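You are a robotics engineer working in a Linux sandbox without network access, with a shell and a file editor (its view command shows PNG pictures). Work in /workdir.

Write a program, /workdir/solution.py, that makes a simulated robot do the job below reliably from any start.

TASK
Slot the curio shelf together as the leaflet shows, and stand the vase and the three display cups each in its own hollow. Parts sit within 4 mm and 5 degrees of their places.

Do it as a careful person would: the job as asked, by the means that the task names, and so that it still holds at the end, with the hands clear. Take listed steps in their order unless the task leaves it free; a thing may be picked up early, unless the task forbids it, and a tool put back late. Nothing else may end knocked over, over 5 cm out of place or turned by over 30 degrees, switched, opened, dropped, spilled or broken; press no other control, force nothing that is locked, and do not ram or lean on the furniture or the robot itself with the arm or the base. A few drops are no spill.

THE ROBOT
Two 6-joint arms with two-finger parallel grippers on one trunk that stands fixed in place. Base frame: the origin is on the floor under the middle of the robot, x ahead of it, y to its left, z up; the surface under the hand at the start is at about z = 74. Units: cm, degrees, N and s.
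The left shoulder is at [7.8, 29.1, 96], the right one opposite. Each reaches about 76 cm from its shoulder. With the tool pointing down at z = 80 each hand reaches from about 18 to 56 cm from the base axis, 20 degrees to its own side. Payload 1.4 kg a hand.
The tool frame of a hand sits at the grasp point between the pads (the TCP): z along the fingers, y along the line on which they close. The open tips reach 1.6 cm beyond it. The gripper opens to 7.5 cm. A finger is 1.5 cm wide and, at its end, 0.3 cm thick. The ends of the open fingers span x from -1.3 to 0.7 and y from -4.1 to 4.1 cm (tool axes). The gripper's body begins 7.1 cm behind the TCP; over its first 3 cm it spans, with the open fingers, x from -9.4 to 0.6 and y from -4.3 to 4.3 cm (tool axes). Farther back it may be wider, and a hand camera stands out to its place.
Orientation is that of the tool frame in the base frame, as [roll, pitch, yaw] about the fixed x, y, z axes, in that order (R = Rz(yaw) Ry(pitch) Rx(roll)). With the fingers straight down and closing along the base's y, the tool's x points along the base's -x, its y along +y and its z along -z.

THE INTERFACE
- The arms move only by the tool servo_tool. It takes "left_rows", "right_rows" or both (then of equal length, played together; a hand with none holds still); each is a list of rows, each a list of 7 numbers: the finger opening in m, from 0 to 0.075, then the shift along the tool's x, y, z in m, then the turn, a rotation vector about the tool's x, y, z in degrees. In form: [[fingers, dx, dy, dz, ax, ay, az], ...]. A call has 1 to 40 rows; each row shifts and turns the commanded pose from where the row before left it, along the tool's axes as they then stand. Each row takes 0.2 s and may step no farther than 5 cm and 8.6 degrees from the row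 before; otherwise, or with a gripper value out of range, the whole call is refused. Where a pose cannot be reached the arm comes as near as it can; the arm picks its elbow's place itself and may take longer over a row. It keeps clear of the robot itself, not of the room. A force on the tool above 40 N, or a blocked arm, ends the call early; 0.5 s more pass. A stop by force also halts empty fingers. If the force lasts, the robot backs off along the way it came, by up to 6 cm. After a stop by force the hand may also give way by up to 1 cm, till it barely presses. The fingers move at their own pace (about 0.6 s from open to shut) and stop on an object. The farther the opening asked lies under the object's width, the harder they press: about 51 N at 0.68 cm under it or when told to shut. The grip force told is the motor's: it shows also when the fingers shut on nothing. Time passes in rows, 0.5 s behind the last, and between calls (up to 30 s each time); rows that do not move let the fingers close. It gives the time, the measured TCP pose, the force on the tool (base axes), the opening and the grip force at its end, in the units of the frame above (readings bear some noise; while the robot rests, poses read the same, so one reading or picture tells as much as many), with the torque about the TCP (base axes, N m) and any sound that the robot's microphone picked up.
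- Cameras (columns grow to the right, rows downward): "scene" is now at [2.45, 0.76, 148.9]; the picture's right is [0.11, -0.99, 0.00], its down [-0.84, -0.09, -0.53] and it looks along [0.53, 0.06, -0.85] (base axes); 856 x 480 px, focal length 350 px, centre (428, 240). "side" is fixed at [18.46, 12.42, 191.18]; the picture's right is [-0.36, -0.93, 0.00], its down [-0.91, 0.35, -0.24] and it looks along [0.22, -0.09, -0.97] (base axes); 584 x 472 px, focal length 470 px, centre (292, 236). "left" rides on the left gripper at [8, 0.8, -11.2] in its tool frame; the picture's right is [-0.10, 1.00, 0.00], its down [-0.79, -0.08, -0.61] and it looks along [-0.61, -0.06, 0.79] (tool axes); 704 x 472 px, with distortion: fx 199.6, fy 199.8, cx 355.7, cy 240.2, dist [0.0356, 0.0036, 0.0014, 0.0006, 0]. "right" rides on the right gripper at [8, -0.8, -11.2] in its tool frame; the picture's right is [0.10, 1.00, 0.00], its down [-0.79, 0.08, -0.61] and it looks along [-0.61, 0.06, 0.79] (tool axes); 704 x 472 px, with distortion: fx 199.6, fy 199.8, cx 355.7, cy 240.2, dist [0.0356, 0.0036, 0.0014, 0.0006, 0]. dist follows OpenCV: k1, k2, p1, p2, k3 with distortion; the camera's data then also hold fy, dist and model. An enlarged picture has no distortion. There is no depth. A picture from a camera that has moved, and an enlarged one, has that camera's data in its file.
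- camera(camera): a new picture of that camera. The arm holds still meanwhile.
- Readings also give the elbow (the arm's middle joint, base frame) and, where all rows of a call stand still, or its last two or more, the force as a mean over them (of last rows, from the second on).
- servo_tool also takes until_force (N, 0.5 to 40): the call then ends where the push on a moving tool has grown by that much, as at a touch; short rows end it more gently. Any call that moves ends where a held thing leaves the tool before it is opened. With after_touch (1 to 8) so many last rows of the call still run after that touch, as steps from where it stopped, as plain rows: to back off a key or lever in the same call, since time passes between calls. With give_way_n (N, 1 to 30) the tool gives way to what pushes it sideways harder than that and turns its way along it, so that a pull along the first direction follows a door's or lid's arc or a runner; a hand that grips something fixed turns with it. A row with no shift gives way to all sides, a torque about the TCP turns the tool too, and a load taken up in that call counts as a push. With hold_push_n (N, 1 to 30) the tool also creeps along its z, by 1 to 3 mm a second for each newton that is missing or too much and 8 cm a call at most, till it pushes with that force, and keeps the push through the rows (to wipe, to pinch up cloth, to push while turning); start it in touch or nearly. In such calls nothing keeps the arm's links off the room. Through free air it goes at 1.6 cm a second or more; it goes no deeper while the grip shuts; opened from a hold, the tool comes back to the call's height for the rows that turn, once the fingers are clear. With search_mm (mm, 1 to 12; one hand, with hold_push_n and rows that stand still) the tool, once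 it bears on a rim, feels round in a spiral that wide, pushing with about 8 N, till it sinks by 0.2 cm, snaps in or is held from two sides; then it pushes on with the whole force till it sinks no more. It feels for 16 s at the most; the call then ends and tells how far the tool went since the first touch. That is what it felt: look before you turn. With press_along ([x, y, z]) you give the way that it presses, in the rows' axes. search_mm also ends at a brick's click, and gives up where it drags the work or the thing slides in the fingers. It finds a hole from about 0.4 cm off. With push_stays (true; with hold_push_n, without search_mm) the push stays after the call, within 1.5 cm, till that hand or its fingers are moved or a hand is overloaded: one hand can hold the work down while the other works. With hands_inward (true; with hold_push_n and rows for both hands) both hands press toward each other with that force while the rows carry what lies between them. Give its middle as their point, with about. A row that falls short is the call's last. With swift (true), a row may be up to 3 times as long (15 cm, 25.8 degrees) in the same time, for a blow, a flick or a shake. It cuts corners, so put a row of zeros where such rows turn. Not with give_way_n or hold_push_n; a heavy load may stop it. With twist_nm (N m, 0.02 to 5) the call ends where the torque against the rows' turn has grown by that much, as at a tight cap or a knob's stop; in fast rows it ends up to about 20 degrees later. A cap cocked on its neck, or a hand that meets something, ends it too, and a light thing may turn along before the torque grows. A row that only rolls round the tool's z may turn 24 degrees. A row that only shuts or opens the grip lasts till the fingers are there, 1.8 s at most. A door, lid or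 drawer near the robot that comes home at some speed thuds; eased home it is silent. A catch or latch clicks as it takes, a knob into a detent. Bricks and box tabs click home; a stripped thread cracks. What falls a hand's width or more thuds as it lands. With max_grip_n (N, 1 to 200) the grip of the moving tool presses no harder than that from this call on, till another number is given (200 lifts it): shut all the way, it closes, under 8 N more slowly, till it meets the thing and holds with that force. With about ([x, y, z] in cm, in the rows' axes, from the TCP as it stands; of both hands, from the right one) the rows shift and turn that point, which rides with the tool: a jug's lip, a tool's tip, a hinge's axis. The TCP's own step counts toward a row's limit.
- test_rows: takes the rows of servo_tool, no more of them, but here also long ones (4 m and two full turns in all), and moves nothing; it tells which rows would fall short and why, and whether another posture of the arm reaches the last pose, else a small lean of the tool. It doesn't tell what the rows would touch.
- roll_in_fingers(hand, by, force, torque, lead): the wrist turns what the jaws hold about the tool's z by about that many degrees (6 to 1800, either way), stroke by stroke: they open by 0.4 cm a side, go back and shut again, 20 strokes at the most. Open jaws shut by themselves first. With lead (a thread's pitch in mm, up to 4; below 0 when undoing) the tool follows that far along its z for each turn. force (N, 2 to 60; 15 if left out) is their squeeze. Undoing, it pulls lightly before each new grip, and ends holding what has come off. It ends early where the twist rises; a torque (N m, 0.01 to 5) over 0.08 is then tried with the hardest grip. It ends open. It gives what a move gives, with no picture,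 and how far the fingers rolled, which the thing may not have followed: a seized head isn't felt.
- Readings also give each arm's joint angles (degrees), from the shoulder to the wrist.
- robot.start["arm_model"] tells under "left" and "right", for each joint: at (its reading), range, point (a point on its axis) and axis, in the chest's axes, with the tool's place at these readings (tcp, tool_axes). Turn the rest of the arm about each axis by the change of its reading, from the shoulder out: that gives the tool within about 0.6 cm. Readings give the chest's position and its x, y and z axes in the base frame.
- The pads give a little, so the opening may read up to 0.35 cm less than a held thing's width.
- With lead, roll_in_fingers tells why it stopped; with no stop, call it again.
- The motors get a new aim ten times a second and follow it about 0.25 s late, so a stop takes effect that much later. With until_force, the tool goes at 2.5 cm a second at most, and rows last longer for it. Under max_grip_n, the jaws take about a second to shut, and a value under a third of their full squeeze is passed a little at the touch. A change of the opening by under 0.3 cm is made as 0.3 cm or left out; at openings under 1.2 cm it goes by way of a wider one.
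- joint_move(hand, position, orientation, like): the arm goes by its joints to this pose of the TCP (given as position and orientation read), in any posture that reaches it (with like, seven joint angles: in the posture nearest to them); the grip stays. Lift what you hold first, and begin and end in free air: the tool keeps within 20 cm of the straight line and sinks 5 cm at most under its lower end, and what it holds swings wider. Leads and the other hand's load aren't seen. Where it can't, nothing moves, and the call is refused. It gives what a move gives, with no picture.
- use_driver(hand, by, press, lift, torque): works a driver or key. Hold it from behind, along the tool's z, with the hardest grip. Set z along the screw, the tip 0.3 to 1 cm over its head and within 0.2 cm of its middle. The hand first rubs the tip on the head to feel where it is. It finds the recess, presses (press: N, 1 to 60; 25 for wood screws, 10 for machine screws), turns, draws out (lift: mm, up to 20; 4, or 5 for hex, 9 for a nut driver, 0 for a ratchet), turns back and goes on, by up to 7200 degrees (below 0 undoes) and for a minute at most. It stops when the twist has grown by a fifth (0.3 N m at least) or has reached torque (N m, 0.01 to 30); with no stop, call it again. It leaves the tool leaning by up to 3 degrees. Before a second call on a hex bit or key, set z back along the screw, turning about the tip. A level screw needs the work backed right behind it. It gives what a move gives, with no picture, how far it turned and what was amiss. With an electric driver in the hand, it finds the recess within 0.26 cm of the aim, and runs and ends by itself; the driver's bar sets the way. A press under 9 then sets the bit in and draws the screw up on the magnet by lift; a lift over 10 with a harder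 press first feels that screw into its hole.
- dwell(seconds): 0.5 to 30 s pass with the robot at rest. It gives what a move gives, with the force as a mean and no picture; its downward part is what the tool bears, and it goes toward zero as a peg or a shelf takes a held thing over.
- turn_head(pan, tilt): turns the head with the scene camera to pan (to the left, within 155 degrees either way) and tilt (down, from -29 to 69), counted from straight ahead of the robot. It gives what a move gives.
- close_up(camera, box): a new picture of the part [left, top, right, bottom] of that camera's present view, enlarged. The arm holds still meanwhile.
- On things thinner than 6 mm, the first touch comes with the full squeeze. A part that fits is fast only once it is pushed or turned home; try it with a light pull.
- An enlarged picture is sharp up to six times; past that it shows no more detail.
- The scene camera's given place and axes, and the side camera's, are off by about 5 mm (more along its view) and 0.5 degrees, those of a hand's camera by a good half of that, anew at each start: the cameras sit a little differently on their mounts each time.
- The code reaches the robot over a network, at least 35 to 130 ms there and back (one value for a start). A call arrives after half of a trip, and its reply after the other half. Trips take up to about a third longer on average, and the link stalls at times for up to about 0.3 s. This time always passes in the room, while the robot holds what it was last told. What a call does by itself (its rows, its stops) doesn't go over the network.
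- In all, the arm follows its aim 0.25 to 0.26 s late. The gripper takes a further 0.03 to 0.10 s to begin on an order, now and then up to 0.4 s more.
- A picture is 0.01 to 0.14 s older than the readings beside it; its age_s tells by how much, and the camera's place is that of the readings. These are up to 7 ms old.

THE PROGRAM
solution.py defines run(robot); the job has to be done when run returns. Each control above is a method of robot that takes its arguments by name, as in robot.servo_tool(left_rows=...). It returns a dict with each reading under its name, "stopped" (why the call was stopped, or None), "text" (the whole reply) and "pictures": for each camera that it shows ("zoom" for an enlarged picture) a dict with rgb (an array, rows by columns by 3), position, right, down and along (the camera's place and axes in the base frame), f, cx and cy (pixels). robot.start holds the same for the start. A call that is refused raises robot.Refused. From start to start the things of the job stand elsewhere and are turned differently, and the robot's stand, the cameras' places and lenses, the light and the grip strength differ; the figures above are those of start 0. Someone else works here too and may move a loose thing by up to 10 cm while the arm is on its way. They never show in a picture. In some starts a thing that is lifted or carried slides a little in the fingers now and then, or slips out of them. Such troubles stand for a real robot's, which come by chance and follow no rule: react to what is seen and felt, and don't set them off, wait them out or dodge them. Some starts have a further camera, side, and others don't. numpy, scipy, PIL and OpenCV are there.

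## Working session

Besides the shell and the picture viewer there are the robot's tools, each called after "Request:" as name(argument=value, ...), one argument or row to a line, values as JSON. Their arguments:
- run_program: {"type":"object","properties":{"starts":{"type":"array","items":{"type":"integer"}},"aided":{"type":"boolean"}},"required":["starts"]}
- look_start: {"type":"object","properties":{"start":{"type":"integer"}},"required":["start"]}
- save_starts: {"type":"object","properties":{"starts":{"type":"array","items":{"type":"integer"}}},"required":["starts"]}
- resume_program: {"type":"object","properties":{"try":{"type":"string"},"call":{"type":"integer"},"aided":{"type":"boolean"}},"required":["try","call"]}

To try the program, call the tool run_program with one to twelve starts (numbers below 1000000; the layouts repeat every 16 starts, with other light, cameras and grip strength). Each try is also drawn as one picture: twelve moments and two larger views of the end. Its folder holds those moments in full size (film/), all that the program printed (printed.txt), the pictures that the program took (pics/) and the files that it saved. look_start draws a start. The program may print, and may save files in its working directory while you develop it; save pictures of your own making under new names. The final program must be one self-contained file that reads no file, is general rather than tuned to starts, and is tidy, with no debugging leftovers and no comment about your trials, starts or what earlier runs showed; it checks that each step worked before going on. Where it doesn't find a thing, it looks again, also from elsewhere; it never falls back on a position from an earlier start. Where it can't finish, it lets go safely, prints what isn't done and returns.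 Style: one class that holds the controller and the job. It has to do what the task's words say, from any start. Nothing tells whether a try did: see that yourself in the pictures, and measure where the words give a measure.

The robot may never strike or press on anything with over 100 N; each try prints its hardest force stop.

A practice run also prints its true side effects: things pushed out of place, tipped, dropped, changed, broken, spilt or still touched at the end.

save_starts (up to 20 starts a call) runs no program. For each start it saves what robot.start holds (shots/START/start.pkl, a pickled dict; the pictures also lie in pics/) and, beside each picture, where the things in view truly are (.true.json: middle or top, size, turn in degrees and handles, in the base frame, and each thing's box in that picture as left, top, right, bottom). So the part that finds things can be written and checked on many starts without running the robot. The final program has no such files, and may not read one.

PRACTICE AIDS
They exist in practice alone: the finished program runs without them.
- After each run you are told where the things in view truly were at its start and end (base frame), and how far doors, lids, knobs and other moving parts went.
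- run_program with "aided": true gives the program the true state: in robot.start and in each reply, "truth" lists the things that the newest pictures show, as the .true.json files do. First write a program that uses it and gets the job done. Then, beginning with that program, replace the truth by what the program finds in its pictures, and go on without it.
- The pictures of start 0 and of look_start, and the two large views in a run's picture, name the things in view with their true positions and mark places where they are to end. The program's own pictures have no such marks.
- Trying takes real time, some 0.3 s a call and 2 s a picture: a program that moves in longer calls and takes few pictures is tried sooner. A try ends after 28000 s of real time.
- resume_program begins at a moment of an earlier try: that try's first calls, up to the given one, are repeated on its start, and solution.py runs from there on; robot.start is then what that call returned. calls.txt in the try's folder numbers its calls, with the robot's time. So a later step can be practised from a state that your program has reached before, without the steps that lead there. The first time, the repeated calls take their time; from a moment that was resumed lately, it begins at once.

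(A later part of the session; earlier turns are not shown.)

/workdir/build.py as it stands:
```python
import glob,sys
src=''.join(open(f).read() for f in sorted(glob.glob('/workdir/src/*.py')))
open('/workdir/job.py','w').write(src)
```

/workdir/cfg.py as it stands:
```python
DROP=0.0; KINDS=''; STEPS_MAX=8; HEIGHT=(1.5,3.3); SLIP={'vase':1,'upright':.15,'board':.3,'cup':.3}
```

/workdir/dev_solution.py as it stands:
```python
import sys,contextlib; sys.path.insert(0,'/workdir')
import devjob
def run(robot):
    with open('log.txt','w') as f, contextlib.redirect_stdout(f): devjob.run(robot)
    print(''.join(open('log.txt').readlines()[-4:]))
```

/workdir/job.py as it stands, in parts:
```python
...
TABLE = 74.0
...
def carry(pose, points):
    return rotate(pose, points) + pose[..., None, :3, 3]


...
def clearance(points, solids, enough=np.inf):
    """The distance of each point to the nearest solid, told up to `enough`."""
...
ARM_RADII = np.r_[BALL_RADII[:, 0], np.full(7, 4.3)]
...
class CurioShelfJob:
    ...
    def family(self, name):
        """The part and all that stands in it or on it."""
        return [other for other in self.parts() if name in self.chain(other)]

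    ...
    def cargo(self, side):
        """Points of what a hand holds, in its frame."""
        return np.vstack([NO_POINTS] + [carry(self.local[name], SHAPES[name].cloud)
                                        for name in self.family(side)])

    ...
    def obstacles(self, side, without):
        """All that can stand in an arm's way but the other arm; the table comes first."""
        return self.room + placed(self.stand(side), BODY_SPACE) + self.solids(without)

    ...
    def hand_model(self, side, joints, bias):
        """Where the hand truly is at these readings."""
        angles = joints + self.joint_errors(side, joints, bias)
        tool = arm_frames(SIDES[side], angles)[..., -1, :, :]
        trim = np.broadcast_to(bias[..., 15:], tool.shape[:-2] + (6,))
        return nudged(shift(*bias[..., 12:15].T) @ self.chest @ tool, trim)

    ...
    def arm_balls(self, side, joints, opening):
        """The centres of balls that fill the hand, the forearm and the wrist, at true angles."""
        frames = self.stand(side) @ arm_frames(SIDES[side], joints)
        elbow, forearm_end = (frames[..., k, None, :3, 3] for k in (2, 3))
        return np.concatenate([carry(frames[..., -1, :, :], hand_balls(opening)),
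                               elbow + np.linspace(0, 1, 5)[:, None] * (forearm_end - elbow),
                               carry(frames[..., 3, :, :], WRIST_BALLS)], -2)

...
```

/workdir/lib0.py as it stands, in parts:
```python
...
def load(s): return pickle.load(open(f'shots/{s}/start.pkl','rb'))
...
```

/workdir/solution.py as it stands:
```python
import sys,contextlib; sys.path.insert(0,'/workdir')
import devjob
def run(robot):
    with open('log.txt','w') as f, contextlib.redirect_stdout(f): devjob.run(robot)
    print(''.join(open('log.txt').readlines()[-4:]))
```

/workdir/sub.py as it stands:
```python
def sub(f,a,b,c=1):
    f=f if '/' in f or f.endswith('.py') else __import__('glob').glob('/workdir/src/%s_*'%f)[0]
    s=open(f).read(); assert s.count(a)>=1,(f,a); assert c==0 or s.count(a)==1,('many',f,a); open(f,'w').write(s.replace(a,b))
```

```bash
cd /workdir; cat > carry2.py <<'E'
"""vase gap profile: python dry.py -m carry2.C L.."""
from job import *
class C(CurioShelfJob):
    def ready_steps(s): return [k for k in super().ready_steps() if k<6]
    def send(s,side,aims,rest,*a,**k):
        held=s.family(side)
        if held==['vase'] and len(aims)>15 and s.arms[side].opening==0 and not a and not k and np.abs(aims[-1]-s.arms[side].aim).max()>8:
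            P=carry(s.hand_model(side,np.array(aims),s.arms[side].bias),s.cargo(side))
            g=clearance(P,s.obstacles(side,held),9).min(1); b=(clearance(s.arm_balls(side,np.array(aims),2.6),s.obstacles(side,held),12)-ARM_RADII).min(1)
            open('/tmp/vg.txt','a').write('%d gap %s\n   arm %s\n   h   %s\n'%(s.L,' '.join('%4.1f'%x for x in g[:-6]),' '.join('%4.1f'%x for x in b[:-6]),' '.join('%4.1f'%x for x in (P[...,2].min(1)-TABLE)[:-6])))
        return super().send(side,aims,rest,*a,**k)
E
rm -f /tmp/vg.txt; OMP_NUM_THREADS=1 python dry.py -m carry2.C >/dev/null; cat /tmp/vg.txt
```

```text
0 gap  5.3  7.4  9.0  5.3  3.8  3.0  3.2  2.9  2.4  2.3  2.5  2.7  2.8  3.0  3.4  3.7  2.6  2.3  2.3  2.3  2.3  2.0  2.0
   arm  4.7  7.0  7.7  7.7  7.7  7.7  7.7  7.7  7.7  7.7  7.7  7.7  7.7  7.7  6.5  5.4  4.1  3.8  3.5  3.5  3.5  3.5  3.6
   h    5.3  7.9 10.1 10.4 10.7 11.0 11.2 11.5 11.8 12.0 12.3 12.5 12.8 13.0 13.2 13.4 11.3  9.4  8.1  7.4  7.4  6.9  6.4
1 gap  5.2  7.4  9.0  5.5  4.3  3.8  3.5  3.4  3.4  3.5  3.7  4.1  4.7  5.3  5.3  5.4  5.5  3.9  2.4  2.2  2.7  2.6  2.4  2.4  2.1  2.1
   arm  7.6  7.5  7.7  7.5  7.2  6.9  6.7  6.4  6.0  6.0  6.1  6.0  6.0  6.6  6.9  7.7  6.8  4.3  3.2  2.4  2.7  3.1  3.4  3.4  3.4  3.5
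   h    5.3  7.9  9.9  9.5  9.2  8.9  8.7  8.4  8.3  8.1  8.0  8.0  7.9  7.9  7.9  7.9  8.0  8.1  8.0  7.9  7.7  7.5  7.4  7.4  6.8  6.4
3 gap  4.1  4.3  4.5  4.6  4.6  4.6  3.6  3.5  2.9  2.8  2.9  3.2  3.5  3.5  3.1  2.9  2.3  2.2  2.7  3.7  4.8  5.6  6.2  4.8  3.9  2.5  2.3  2.4  2.4  2.4  2.1  2.1
   arm  3.5  3.9  4.6  5.4  5.5  6.2  6.9  7.7  7.6  7.6  7.3  6.1  5.4  5.8  6.5  7.2  7.7  7.7  7.7  7.7  7.7  7.7  7.7  7.7  6.2  4.3  3.8  3.7  3.6  3.6  3.7  3.8
   h    4.1  4.3  4.5  4.6  4.6  4.6  4.6  5.2  5.9  6.6  7.4  8.1  8.8  9.5 10.3 11.0 11.8 12.5 13.3 14.0 14.8 15.6 16.4 16.7 14.1 11.5  9.5  8.1  7.5  7.5  6.9  6.4
2 gap  4.6  5.7  6.5  7.0  5.7  5.6  5.5  4.4  4.1  4.1  4.1  4.1  4.2  4.3  4.4  4.5  4.6  4.8  5.0  5.2  5.5  5.5  3.8  2.7  2.4  2.4  2.4  2.4  2.4  2.1  2.1
   arm  6.9  7.7  7.7  7.7  7.7  7.7  6.5  6.1  5.9  5.7  5.7  5.7  5.8  5.8  5.9  6.0  6.2  6.5  7.0  7.5  7.7  7.1  6.1  3.8  3.5  3.4  3.4  3.5  3.5  3.5  3.6
   h    4.6  5.7  6.5  7.0  6.9  6.8  6.7  6.7  6.7  6.7  6.7  6.7  6.8  6.9  7.0  7.1  7.2  7.4  7.5  7.7  7.9  8.0  8.1  8.1  7.9  7.7  7.5  7.4  7.4  6.9  6.4
5 gap  4.5  5.4  6.5  7.7  9.0  9.0  9.0  9.0  8.8  8.4  8.1  6.2  5.5  5.4  5.4  5.2  5.2  5.1  5.0  5.0  5.0  5.0  5.0  5.0  5.0  5.0  5.1  5.4  5.5  3.2  1.7  1.8  2.1  2.3  2.4  2.4  2.1  2.0
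   arm  5.7  7.2  7.7  7.7  7.7  7.7  7.7  7.7  7.7  7.7  7.7  7.4  6.3  6.1  6.0  6.0  6.0  6.1  6.0  6.0  6.0  6.0  6.2  6.3  6.6  6.9  7.2  7.6  6.6  6.1  4.9  4.2  3.9  3.7  3.6  3.6  3.7  3.7
   h    4.5  5.4  6.5  7.7  9.0 10.4  9.8  9.3  8.8  8.4  8.1  7.8  7.5  7.3  7.2  7.0  6.9  6.8  6.8  6.8  6.8  6.9  6.9  7.1  7.2  7.4  7.6  7.9  8.0  8.1  8.0  7.9  7.7  7.5  7.4  7.4  6.9  6.4
4 gap  5.3  7.9  9.0  9.0  9.0  9.0  9.0  9.0  9.0  9.0  8.1  6.2  4.2  2.9  3.0  3.6  4.2  4.0  2.5  2.1  2.2  2.2  2.2  2.2  1.8
   arm  4.0  6.5  7.7  7.7  7.7  7.7  5.2  4.3  2.9  2.9  2.9  3.9  4.0  5.5  7.1  7.7  7.7  6.5  4.8  4.7  4.6  4.5  4.5  4.4  4.3
   h    5.3  7.9 10.4 12.9 15.4 17.7 17.9 18.0 18.1 18.1 18.1 18.0 17.9 17.7 17.5 17.3 16.4 14.0 11.7 10.1  9.0  8.5  8.5  7.7  7.0
6 gap  5.2  7.0  6.8  4.9  3.7  4.3  5.1  5.9  6.7  5.4  4.2  2.8  2.9  3.1  3.4  3.6  3.1  2.6  2.5  2.3  2.3  2.0  2.0
   arm  4.5  4.5  6.2  6.5  6.2  5.4  4.9  5.1  5.4  5.7  6.5  7.7  7.7  7.7  6.3  5.6  4.3  4.1  4.1  4.1  4.1  4.1  4.0
   h    5.2  7.7  9.9 10.3 10.6 10.9 11.2 11.4 11.7 12.0 12.2 12.5 12.7 13.0 13.2 13.4 11.2  9.3  8.0  7.4  7.4  6.8  6.3
7 gap  4.7  5.9  6.2  7.4  7.8  5.2  4.5  4.4  4.4  4.5  4.7  5.1  5.4  5.8  5.7  5.6  5.5  3.7  2.3  2.1  2.3  2.4  2.4  2.4  2.1  2.1
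   arm  7.7  7.7  7.7  7.6  7.3  7.1  7.1  7.1  7.0  7.0  6.9  6.8  6.7  6.8  7.4  7.7  7.1  6.2  4.5  4.0  3.8  3.7  3.7  3.7  3.8  3.8
   h    4.7  6.1  7.4  8.6  9.0  9.0  9.0  9.0  9.0  8.9  8.8  8.7  8.6  8.4  8.3  8.0  8.0  8.0  7.9  7.8  7.6  7.5  7.4  7.4  6.9  6.4
9 gap  4.1  4.3  4.5  4.7  4.0  4.0  3.7  3.6  3.6  3.8  4.1  4.4  4.8  5.5  5.4  4.4  3.0  2.8  2.7  2.5  2.4  2.3  2.3  1.9  1.9
   arm  7.7  7.7  7.7  7.4  6.8  6.4  6.1  6.0  5.8  6.0  6.2  6.5  7.0  7.6  7.1  6.1  4.0  3.8  3.8  4.0  4.2  4.2  4.2  4.1  4.1
   h    4.1  4.3  4.5  4.7  4.9  5.2  5.4  5.7  6.0  6.3  6.7  7.0  7.3  7.7  8.0  8.0  8.0  7.9  7.8  7.6  7.5  7.4  7.4  6.8  6.4
8 gap  4.0  4.1  4.2  4.4  4.5  4.6  3.6  3.8  3.9  3.5  3.2  3.1  3.3  3.5  3.7  4.0  4.2  4.4  4.7  5.0  5.4  5.5  3.9  2.5  2.3  2.8  2.5  2.3  2.3  2.0  2.0
   arm  6.3  7.7  7.7  7.7  7.7  7.5  6.7  6.1  5.7  5.4  5.1  4.9  4.9  5.0  5.2  5.5  6.0  6.4  6.8  7.4  7.7  6.9  4.5  2.8  2.5  2.8  3.2  3.4  3.4  3.5  3.5
   h    4.0  4.1  4.2  4.4  4.5  4.6  4.8  4.9  5.1  5.3  5.5  5.7  5.9  6.1  6.3  6.6  6.8  7.0  7.3  7.5  7.8  8.1  8.2  8.1  8.0  7.7  7.5  7.4  7.4  6.8  6.4
10 gap  5.3  6.5  7.4  9.0  8.3  7.4  7.6  7.8  6.7  5.4  6.2  5.3  4.1  3.3  2.7  2.9  3.0  3.4  3.6  3.0  2.6  2.5  2.3  2.3  2.0  2.0
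   arm  4.9  5.0  5.9  7.7  7.7  7.7  7.7  7.7  7.7  7.7  7.7  7.7  7.7  7.7  7.7  7.7  7.7  6.4  5.5  4.3  4.1  4.0  4.0  4.0  4.0  3.8
   h    5.3  7.8  9.5  9.8 10.0 10.2 10.5 10.7 11.0 11.2 11.5 11.7 11.9 12.2 12.4 12.7 12.9 13.2 13.4 11.3  9.4  8.1  7.4  7.4  6.9  6.4
11 gap  4.4  5.3  5.2  4.4  4.5  4.2  4.1  3.7  3.1  2.6  2.9  3.7  4.3  5.1  5.5  3.7  3.4  3.2  2.7  2.7  2.3  2.3  2.1  2.1
   arm  7.4  5.5  5.1  5.9  6.6  6.6  7.2  7.7  7.7  7.7  7.7  7.7  7.7  7.7  7.7  7.7  6.0  4.4  4.1  3.9  3.9  3.9  3.9  3.7
   h    4.4  5.3  6.1  7.0  7.8  8.7  9.5 10.3 11.1 11.9 12.7 13.5 14.3 15.1 15.8 16.5 13.9 11.3  9.4  8.1  7.4  7.4  6.8  6.3
12 gap  4.3  4.7  4.9  4.9  4.7  4.7  5.1  3.2  3.4  3.9  4.4  4.9  5.4  5.7  4.2  2.4  1.7  1.8  2.0  2.1  2.1  2.0  1.8
   arm  3.9  5.0  5.1  5.3  6.8  7.1  5.8  4.7  4.8  5.4  5.1  4.1  2.9  3.6  5.5  4.4  4.2  4.1  3.9  3.9  3.9  3.5  3.4
   h    4.3  4.7  4.9  4.9  4.7  4.7  5.1  5.6  6.0  6.5  6.9  7.4  7.9  8.3  8.3  8.3  8.1  7.9  7.7  7.7  7.7  7.0  6.5
13 gap  4.6  5.7  6.6  7.0  7.0  7.0  7.0  7.0  7.0  6.2  5.0  4.5  4.6  4.7  4.7  4.8  4.9  4.9  5.0  5.1  5.2  5.5  5.5  4.1  3.2  2.8  2.7  2.5  2.4  2.4  2.1  2.1
   arm  7.7  7.7  7.7  7.7  7.7  7.7  7.7  7.7  7.7  7.7  7.1  6.5  6.1  6.1  6.2  6.2  6.3  6.5  6.6  6.8  7.4  7.7  6.7  5.5  3.1  2.8  3.0  3.2  3.4  3.4  3.4  3.5
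   h    4.6  5.7  6.6  7.0  7.0  7.0  7.0  7.0  7.0  7.1  7.1  7.1  7.2  7.3  7.3  7.4  7.5  7.5  7.6  7.7  7.8  7.9  8.1  8.1  8.1  7.9  7.7  7.5  7.4  7.4  6.8  6.4
14 gap  3.2  4.0  4.9  6.0  7.1  8.3  9.0  8.7  7.1  6.8  6.5  6.0  5.4  4.8  4.2  3.6  3.0  3.2  2.6  2.5  2.8  2.5  2.4  2.4  2.3  2.2
   arm  6.9  7.7  7.6  7.3  6.9  6.6  6.2  6.1  6.1  6.0  5.9  5.9  5.4  4.9  4.4  4.1  3.8  3.9  2.6  3.0  3.1  3.0  3.0  3.0  3.1  2.9
   h    4.4  5.2  6.1  7.2  8.3  9.5 10.3  9.9  9.6  9.4  9.2  9.2  9.2  9.2  9.4  9.6  9.8 10.2  9.7  8.8  8.1  7.5  7.3  7.3  6.7  6.3
15 gap  4.4  5.1  5.8  4.9  4.7  4.8  4.4  4.3  3.7  3.2  2.5  3.1  3.8  4.5  5.4  5.6  4.3  3.8  3.0  2.5  2.5  2.3  2.3  2.0  2.0
   arm  7.1  5.7  4.9  5.6  6.3  6.9  6.9  7.6  7.7  7.7  7.7  7.7  7.7  7.7  7.7  7.7  7.7  5.9  4.3  4.1  4.0  4.0  4.0  3.9  3.8
   h    4.4  5.1  5.8  6.6  7.3  8.1  8.9  9.7 10.5 11.3 12.1 12.9 13.7 14.5 15.4 16.2 16.3 13.8 11.3  9.4  8.1  7.4  7.4  6.8  6.4
```

```bash
cd /workdir; python - <<'E'
from sub import sub
sub('g','''                crowding += (((load[..., 2].max(-1) - TABLE) / 16) ** 4).mean(-1)
''','''                crowding += (((load[..., 2].max(-1) - TABLE) / 22) ** 4).mean(-1)
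''')
E
rm -f /tmp/vg.txt; OMP_NUM_THREADS=1 python dry.py -m carry2.C >/dev/null; grep -v arm /tmp/vg.txt
```

```text
0 gap  5.3  7.3  9.0  9.0  9.0  5.6  5.5  5.6  5.1  4.3  4.1  4.1  4.7  5.7  6.3  6.4  5.6  4.0  3.4  2.7  2.3  2.3  2.3  2.3  2.0  2.0
   h    5.3  7.8 10.3 12.8 15.0 15.1 15.3 15.4 15.5 15.7 15.8 15.9 16.1 16.2 16.3 16.4 16.5 16.4 13.8 11.3  9.4  8.1  7.4  7.4  6.9  6.4
1 gap  5.2  6.8  8.4  9.0  7.5  5.3  4.4  4.5  3.4  2.7  3.0  3.4  3.8  5.2  6.7  7.0  5.9  4.5  3.8  2.5  2.3  2.4  2.4  2.4  2.1  2.1
   h    5.2  7.6 10.0 12.6 13.6 13.9 14.2 14.5 14.8 15.1 15.4 15.7 16.0 16.4 16.7 17.0 17.3 16.1 13.7 11.2  9.3  8.1  7.4  7.4  6.8  6.4
2 gap  5.3  8.0  9.0  9.0  9.0  9.0  7.4  6.7  6.6  6.2  5.2  4.2  3.9  3.9  4.0  4.1  4.3  5.3  6.4  7.2  7.4  6.4  5.2  4.2  2.4  2.2  2.3  2.4  2.4  2.1  2.1
   h    5.3  8.0 10.7 13.4 16.0 16.9 16.7 16.5 16.4 16.3 16.3 16.3 16.3 16.4 16.4 16.6 16.7 16.9 17.0 17.2 17.4 17.6 16.5 14.0 11.4  9.4  8.1  7.4  7.4  6.9  6.4
3 gap  4.8  5.0  5.1  5.0  5.5  6.2  8.1  7.9  7.5  7.2  7.1  5.6  3.6  3.7  4.1  3.2  2.9  3.0  3.7  4.9  6.1  6.4  6.1  4.7  3.8  2.6  2.3  2.4  2.4  2.4  2.1  2.1
   h    4.8  6.4  7.7  8.9  9.8 10.5 11.0 11.4 11.7 12.1 12.5 12.8 13.2 13.5 13.9 14.3 14.6 15.0 15.3 15.7 16.1 16.4 16.8 16.5 13.9 11.4  9.4  8.1  7.5  7.5  6.9  6.4
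4 gap  5.3  7.9  9.0  9.0  9.0  9.0  9.0  9.0  9.0  9.0  8.1  6.2  4.2  2.9  3.0  3.6  4.2  4.0  2.5  2.1  2.2  2.2  2.2  2.2  1.8
   h    5.3  7.9 10.4 12.9 15.4 17.7 17.9 18.0 18.1 18.1 18.1 18.0 17.9 17.7 17.5 17.3 16.4 14.0 11.7 10.1  9.0  8.5  8.5  7.7  7.0
5 gap  4.9  4.8  4.7  4.6  5.4  7.1  8.9  9.0  9.0  9.0  8.7  6.5  4.8  4.8  4.5  3.7  3.1  3.2  3.4  3.7  4.0  4.7  5.9  7.2  7.5  6.8  5.5  4.1  2.2  2.1  2.3  2.4  2.4  2.1  2.0
   h    4.9  7.0  9.1 11.4 12.7 12.8 13.0 13.2 13.4 13.6 13.8 14.1 14.3 14.5 14.8 15.0 15.3 15.5 15.8 16.1 16.4 16.7 17.0 17.2 17.5 17.7 16.5 13.9 11.4  9.4  8.1  7.4  7.4  6.9  6.4
6 gap  5.2  7.0  6.8  4.9  3.7  4.3  5.1  5.9  6.7  5.4  4.2  2.8  2.9  3.1  3.4  3.6  3.1  2.6  2.5  2.3  2.3  2.0  2.0
   h    5.2  7.7  9.9 10.3 10.6 10.9 11.2 11.4 11.7 12.0 12.2 12.5 12.7 13.0 13.2 13.4 11.2  9.3  8.0  7.4  7.4  6.8  6.3
7 gap  5.1  7.4  8.5  8.7  6.9  4.7  4.4  3.9  2.9  3.1  3.5  4.0  4.4  5.8  7.4  7.9  6.6  5.4  3.7  2.1  2.1  2.3  2.4  2.4  2.1  2.1
   h    5.1  7.4  9.7 12.2 13.2 13.7 14.2 14.6 15.1 15.5 16.0 16.4 16.8 17.2 17.6 17.9 18.2 15.9 13.5 11.1  9.3  8.1  7.4  7.4  6.9  6.4
8 gap  4.8  6.5  8.2  9.0  9.0  8.9  8.6  8.4  8.0  7.2  6.7  6.6  6.4  5.7  5.1  4.6  4.1  4.1  4.1  3.9  3.6  3.3  3.1  3.4  3.3  2.9  2.6  2.7  2.5  2.3  2.3  2.0  2.0
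   h    4.8  6.5  8.2  9.8 10.2 10.0  9.8  9.6  9.5  9.4  9.3  9.2  9.2  9.2  9.2  9.2  9.3  9.3  9.4  9.5  9.7  9.8 10.0 10.2 10.4  9.9  9.0  8.3  7.7  7.4  7.4  6.8  6.4
9 gap  4.1  4.3  4.5  4.7  4.0  4.0  3.7  3.6  3.6  3.8  4.1  4.4  4.8  5.5  5.4  4.4  3.0  2.8  2.7  2.5  2.4  2.3  2.3  1.9  1.9
   h    4.1  4.3  4.5  4.7  4.9  5.2  5.4  5.7  6.0  6.3  6.7  7.0  7.3  7.7  8.0  8.0  8.0  7.9  7.8  7.6  7.5  7.4  7.4  6.8  6.4
10 gap  5.3  6.4  6.9  9.0  8.7  7.8  8.0  8.2  7.0  5.7  6.1  5.6  4.4  3.5  2.8  3.0  3.0  3.4  3.6  3.0  2.6  2.5  2.3  2.3  2.0  2.0
   h    5.3  7.9 10.0 10.2 10.5 10.7 10.9 11.1 11.3 11.5 11.7 11.9 12.1 12.3 12.6 12.8 13.0 13.2 13.4 11.3  9.4  8.1  7.4  7.4  6.9  6.4
11 gap  4.4  5.3  5.2  4.4  4.5  4.2  4.1  3.7  3.1  2.6  2.9  3.7  4.3  5.1  5.5  3.7  3.4  3.2  2.7  2.7  2.3  2.3  2.1  2.1
   h    4.4  5.3  6.1  7.0  7.8  8.7  9.5 10.3 11.1 11.9 12.7 13.5 14.3 15.1 15.8 16.5 13.9 11.3  9.4  8.1  7.4  7.4  6.8  6.3
12 gap  5.2  7.7  9.0  9.0  8.4  6.1  4.1  2.7  3.3  3.8  5.0  6.5  8.6  9.0  6.1  5.1  5.1  4.2  1.9  1.8  2.0  2.1  2.1  2.0  1.8
   h    5.2  7.7 10.2 12.8 14.5 15.8 17.1 18.3 19.6 20.9 22.2 23.6 24.9 24.3 21.7 19.2 16.6 14.0 11.4  9.5  8.3  7.7  7.7  7.0  6.5
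13 gap  4.9  6.6  8.2  9.0  9.0  9.0  9.0  6.8  6.5  6.3  6.1  5.7  5.4  5.3  5.2  5.2  5.4  5.4  5.3  5.3  5.3  5.4  5.7  5.5  4.0  3.2  2.8  2.7  2.5  2.4  2.4  2.1  2.1
   h    4.9  6.6  8.2  9.9 10.2  9.9  9.6  9.4  9.1  8.9  8.7  8.6  8.4  8.3  8.2  8.1  8.0  8.0  7.9  7.9  7.9  7.9  7.9  8.1  8.1  8.1  7.9  7.7  7.5  7.4  7.4  6.8  6.4
14 gap  3.2  4.0  4.9  5.7  5.7  6.1  5.4  5.8  6.5  7.3  8.2  9.0  6.9  4.7  3.2  2.8  2.8  2.7  2.5  2.4  2.4  2.3  2.2
   h    4.4  5.2  6.1  6.9  7.8  8.7  9.6 10.6 11.5 12.4 13.4 14.2 13.4 12.5 11.5 10.4  9.2  8.2  7.6  7.3  7.3  6.7  6.3
15 gap  4.4  5.1  5.8  4.9  4.7  4.8  4.4  4.3  3.7  3.2  2.5  3.1  3.8  4.5  5.4  5.6  4.3  3.8  3.0  2.5  2.5  2.3  2.3  2.0  2.0
   h    4.4  5.1  5.8  6.6  7.3  8.1  8.9  9.7 10.5 11.3 12.1 12.9 13.7 14.5 15.4 16.2 16.3 13.8 11.3  9.4  8.1  7.4  7.4  6.8  6.4
```

```bash
cd /workdir; python - <<'E'
from sub import sub
sub('g','TABLE) / 22) ** 4','TABLE) / 17) ** 4')
E
python build.py; echo "DROP=0.0; KINDS=''; STEPS_MAX=8; HEIGHT=(1.5,3.3); SLIP={'vase':1,'board':.35,'cup':.3}" > cfg.py; cp dev_solution.py solution.py; grep -n "SLIP" -A12 devjob.py | head -50
```

```text
63:        held=s.family(side); P=getattr(cfg,'SLIP',{})
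64-        if held and s.arms[side].opening==0 and len(aims)>14 and not a and not k and held[0] not in s.dropped and s.luck.random()<sum(p for kind,p in P.items() if kind in held[0]):
65-            name=held[0]; s.dropped.add(name); r=int(s.luck.integers(2,8)); w=min(s.arms[side].grip.width+1.5,7.5); s.robot.open_from=(r,w)
66-            super().send(side,aims[:r+4],2); s.robot.open_from=None; s.arms[side].opening=w; s.robot.busy=(); s.say('TOSS',name,s.pose(name)[:3,3],'row',r); raise Trouble('test drop')
67-        return super().send(side,aims,rest,*a,**k)
68-    def pick(s,side,name,grip):
69-        if name in s.dropped or not any(k in name for k in cfg.KINDS.split(',')) or s.luck.random()>=cfg.DROP: return super().pick(side,name,grip)
70-        if getattr(cfg,'TOSS',0): return s.toss(side,name,grip)
71-        s.dropped.add(name); s.park(OTHER[side]); s.take(side,name,grip); h=s.luck.uniform(*cfg.HEIGHT); s.glide(side,h*Z); s.say('DROP',name,'%.1f'%h)
72-        s.set_fingers(side,min(grip.width+.8,7.5)); s.glide(side,1.5*Z); s.robot.busy=(); raise Trouble('test drop')
73-    def toss(s,side,name,grip):
74-        s.dropped.add(name); super().pick(side,name,grip); N=6000; g=s.present_grip(name); g=regripped(g,inv(s.local[name]))
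75-        R=Rotation.random(N,random_state=int(s.luck.integers(1e6))).as_rotvec(); lo,hi=cfg.HEIGHT if name in BOARDS else cfg.CUP_HEIGHT
```

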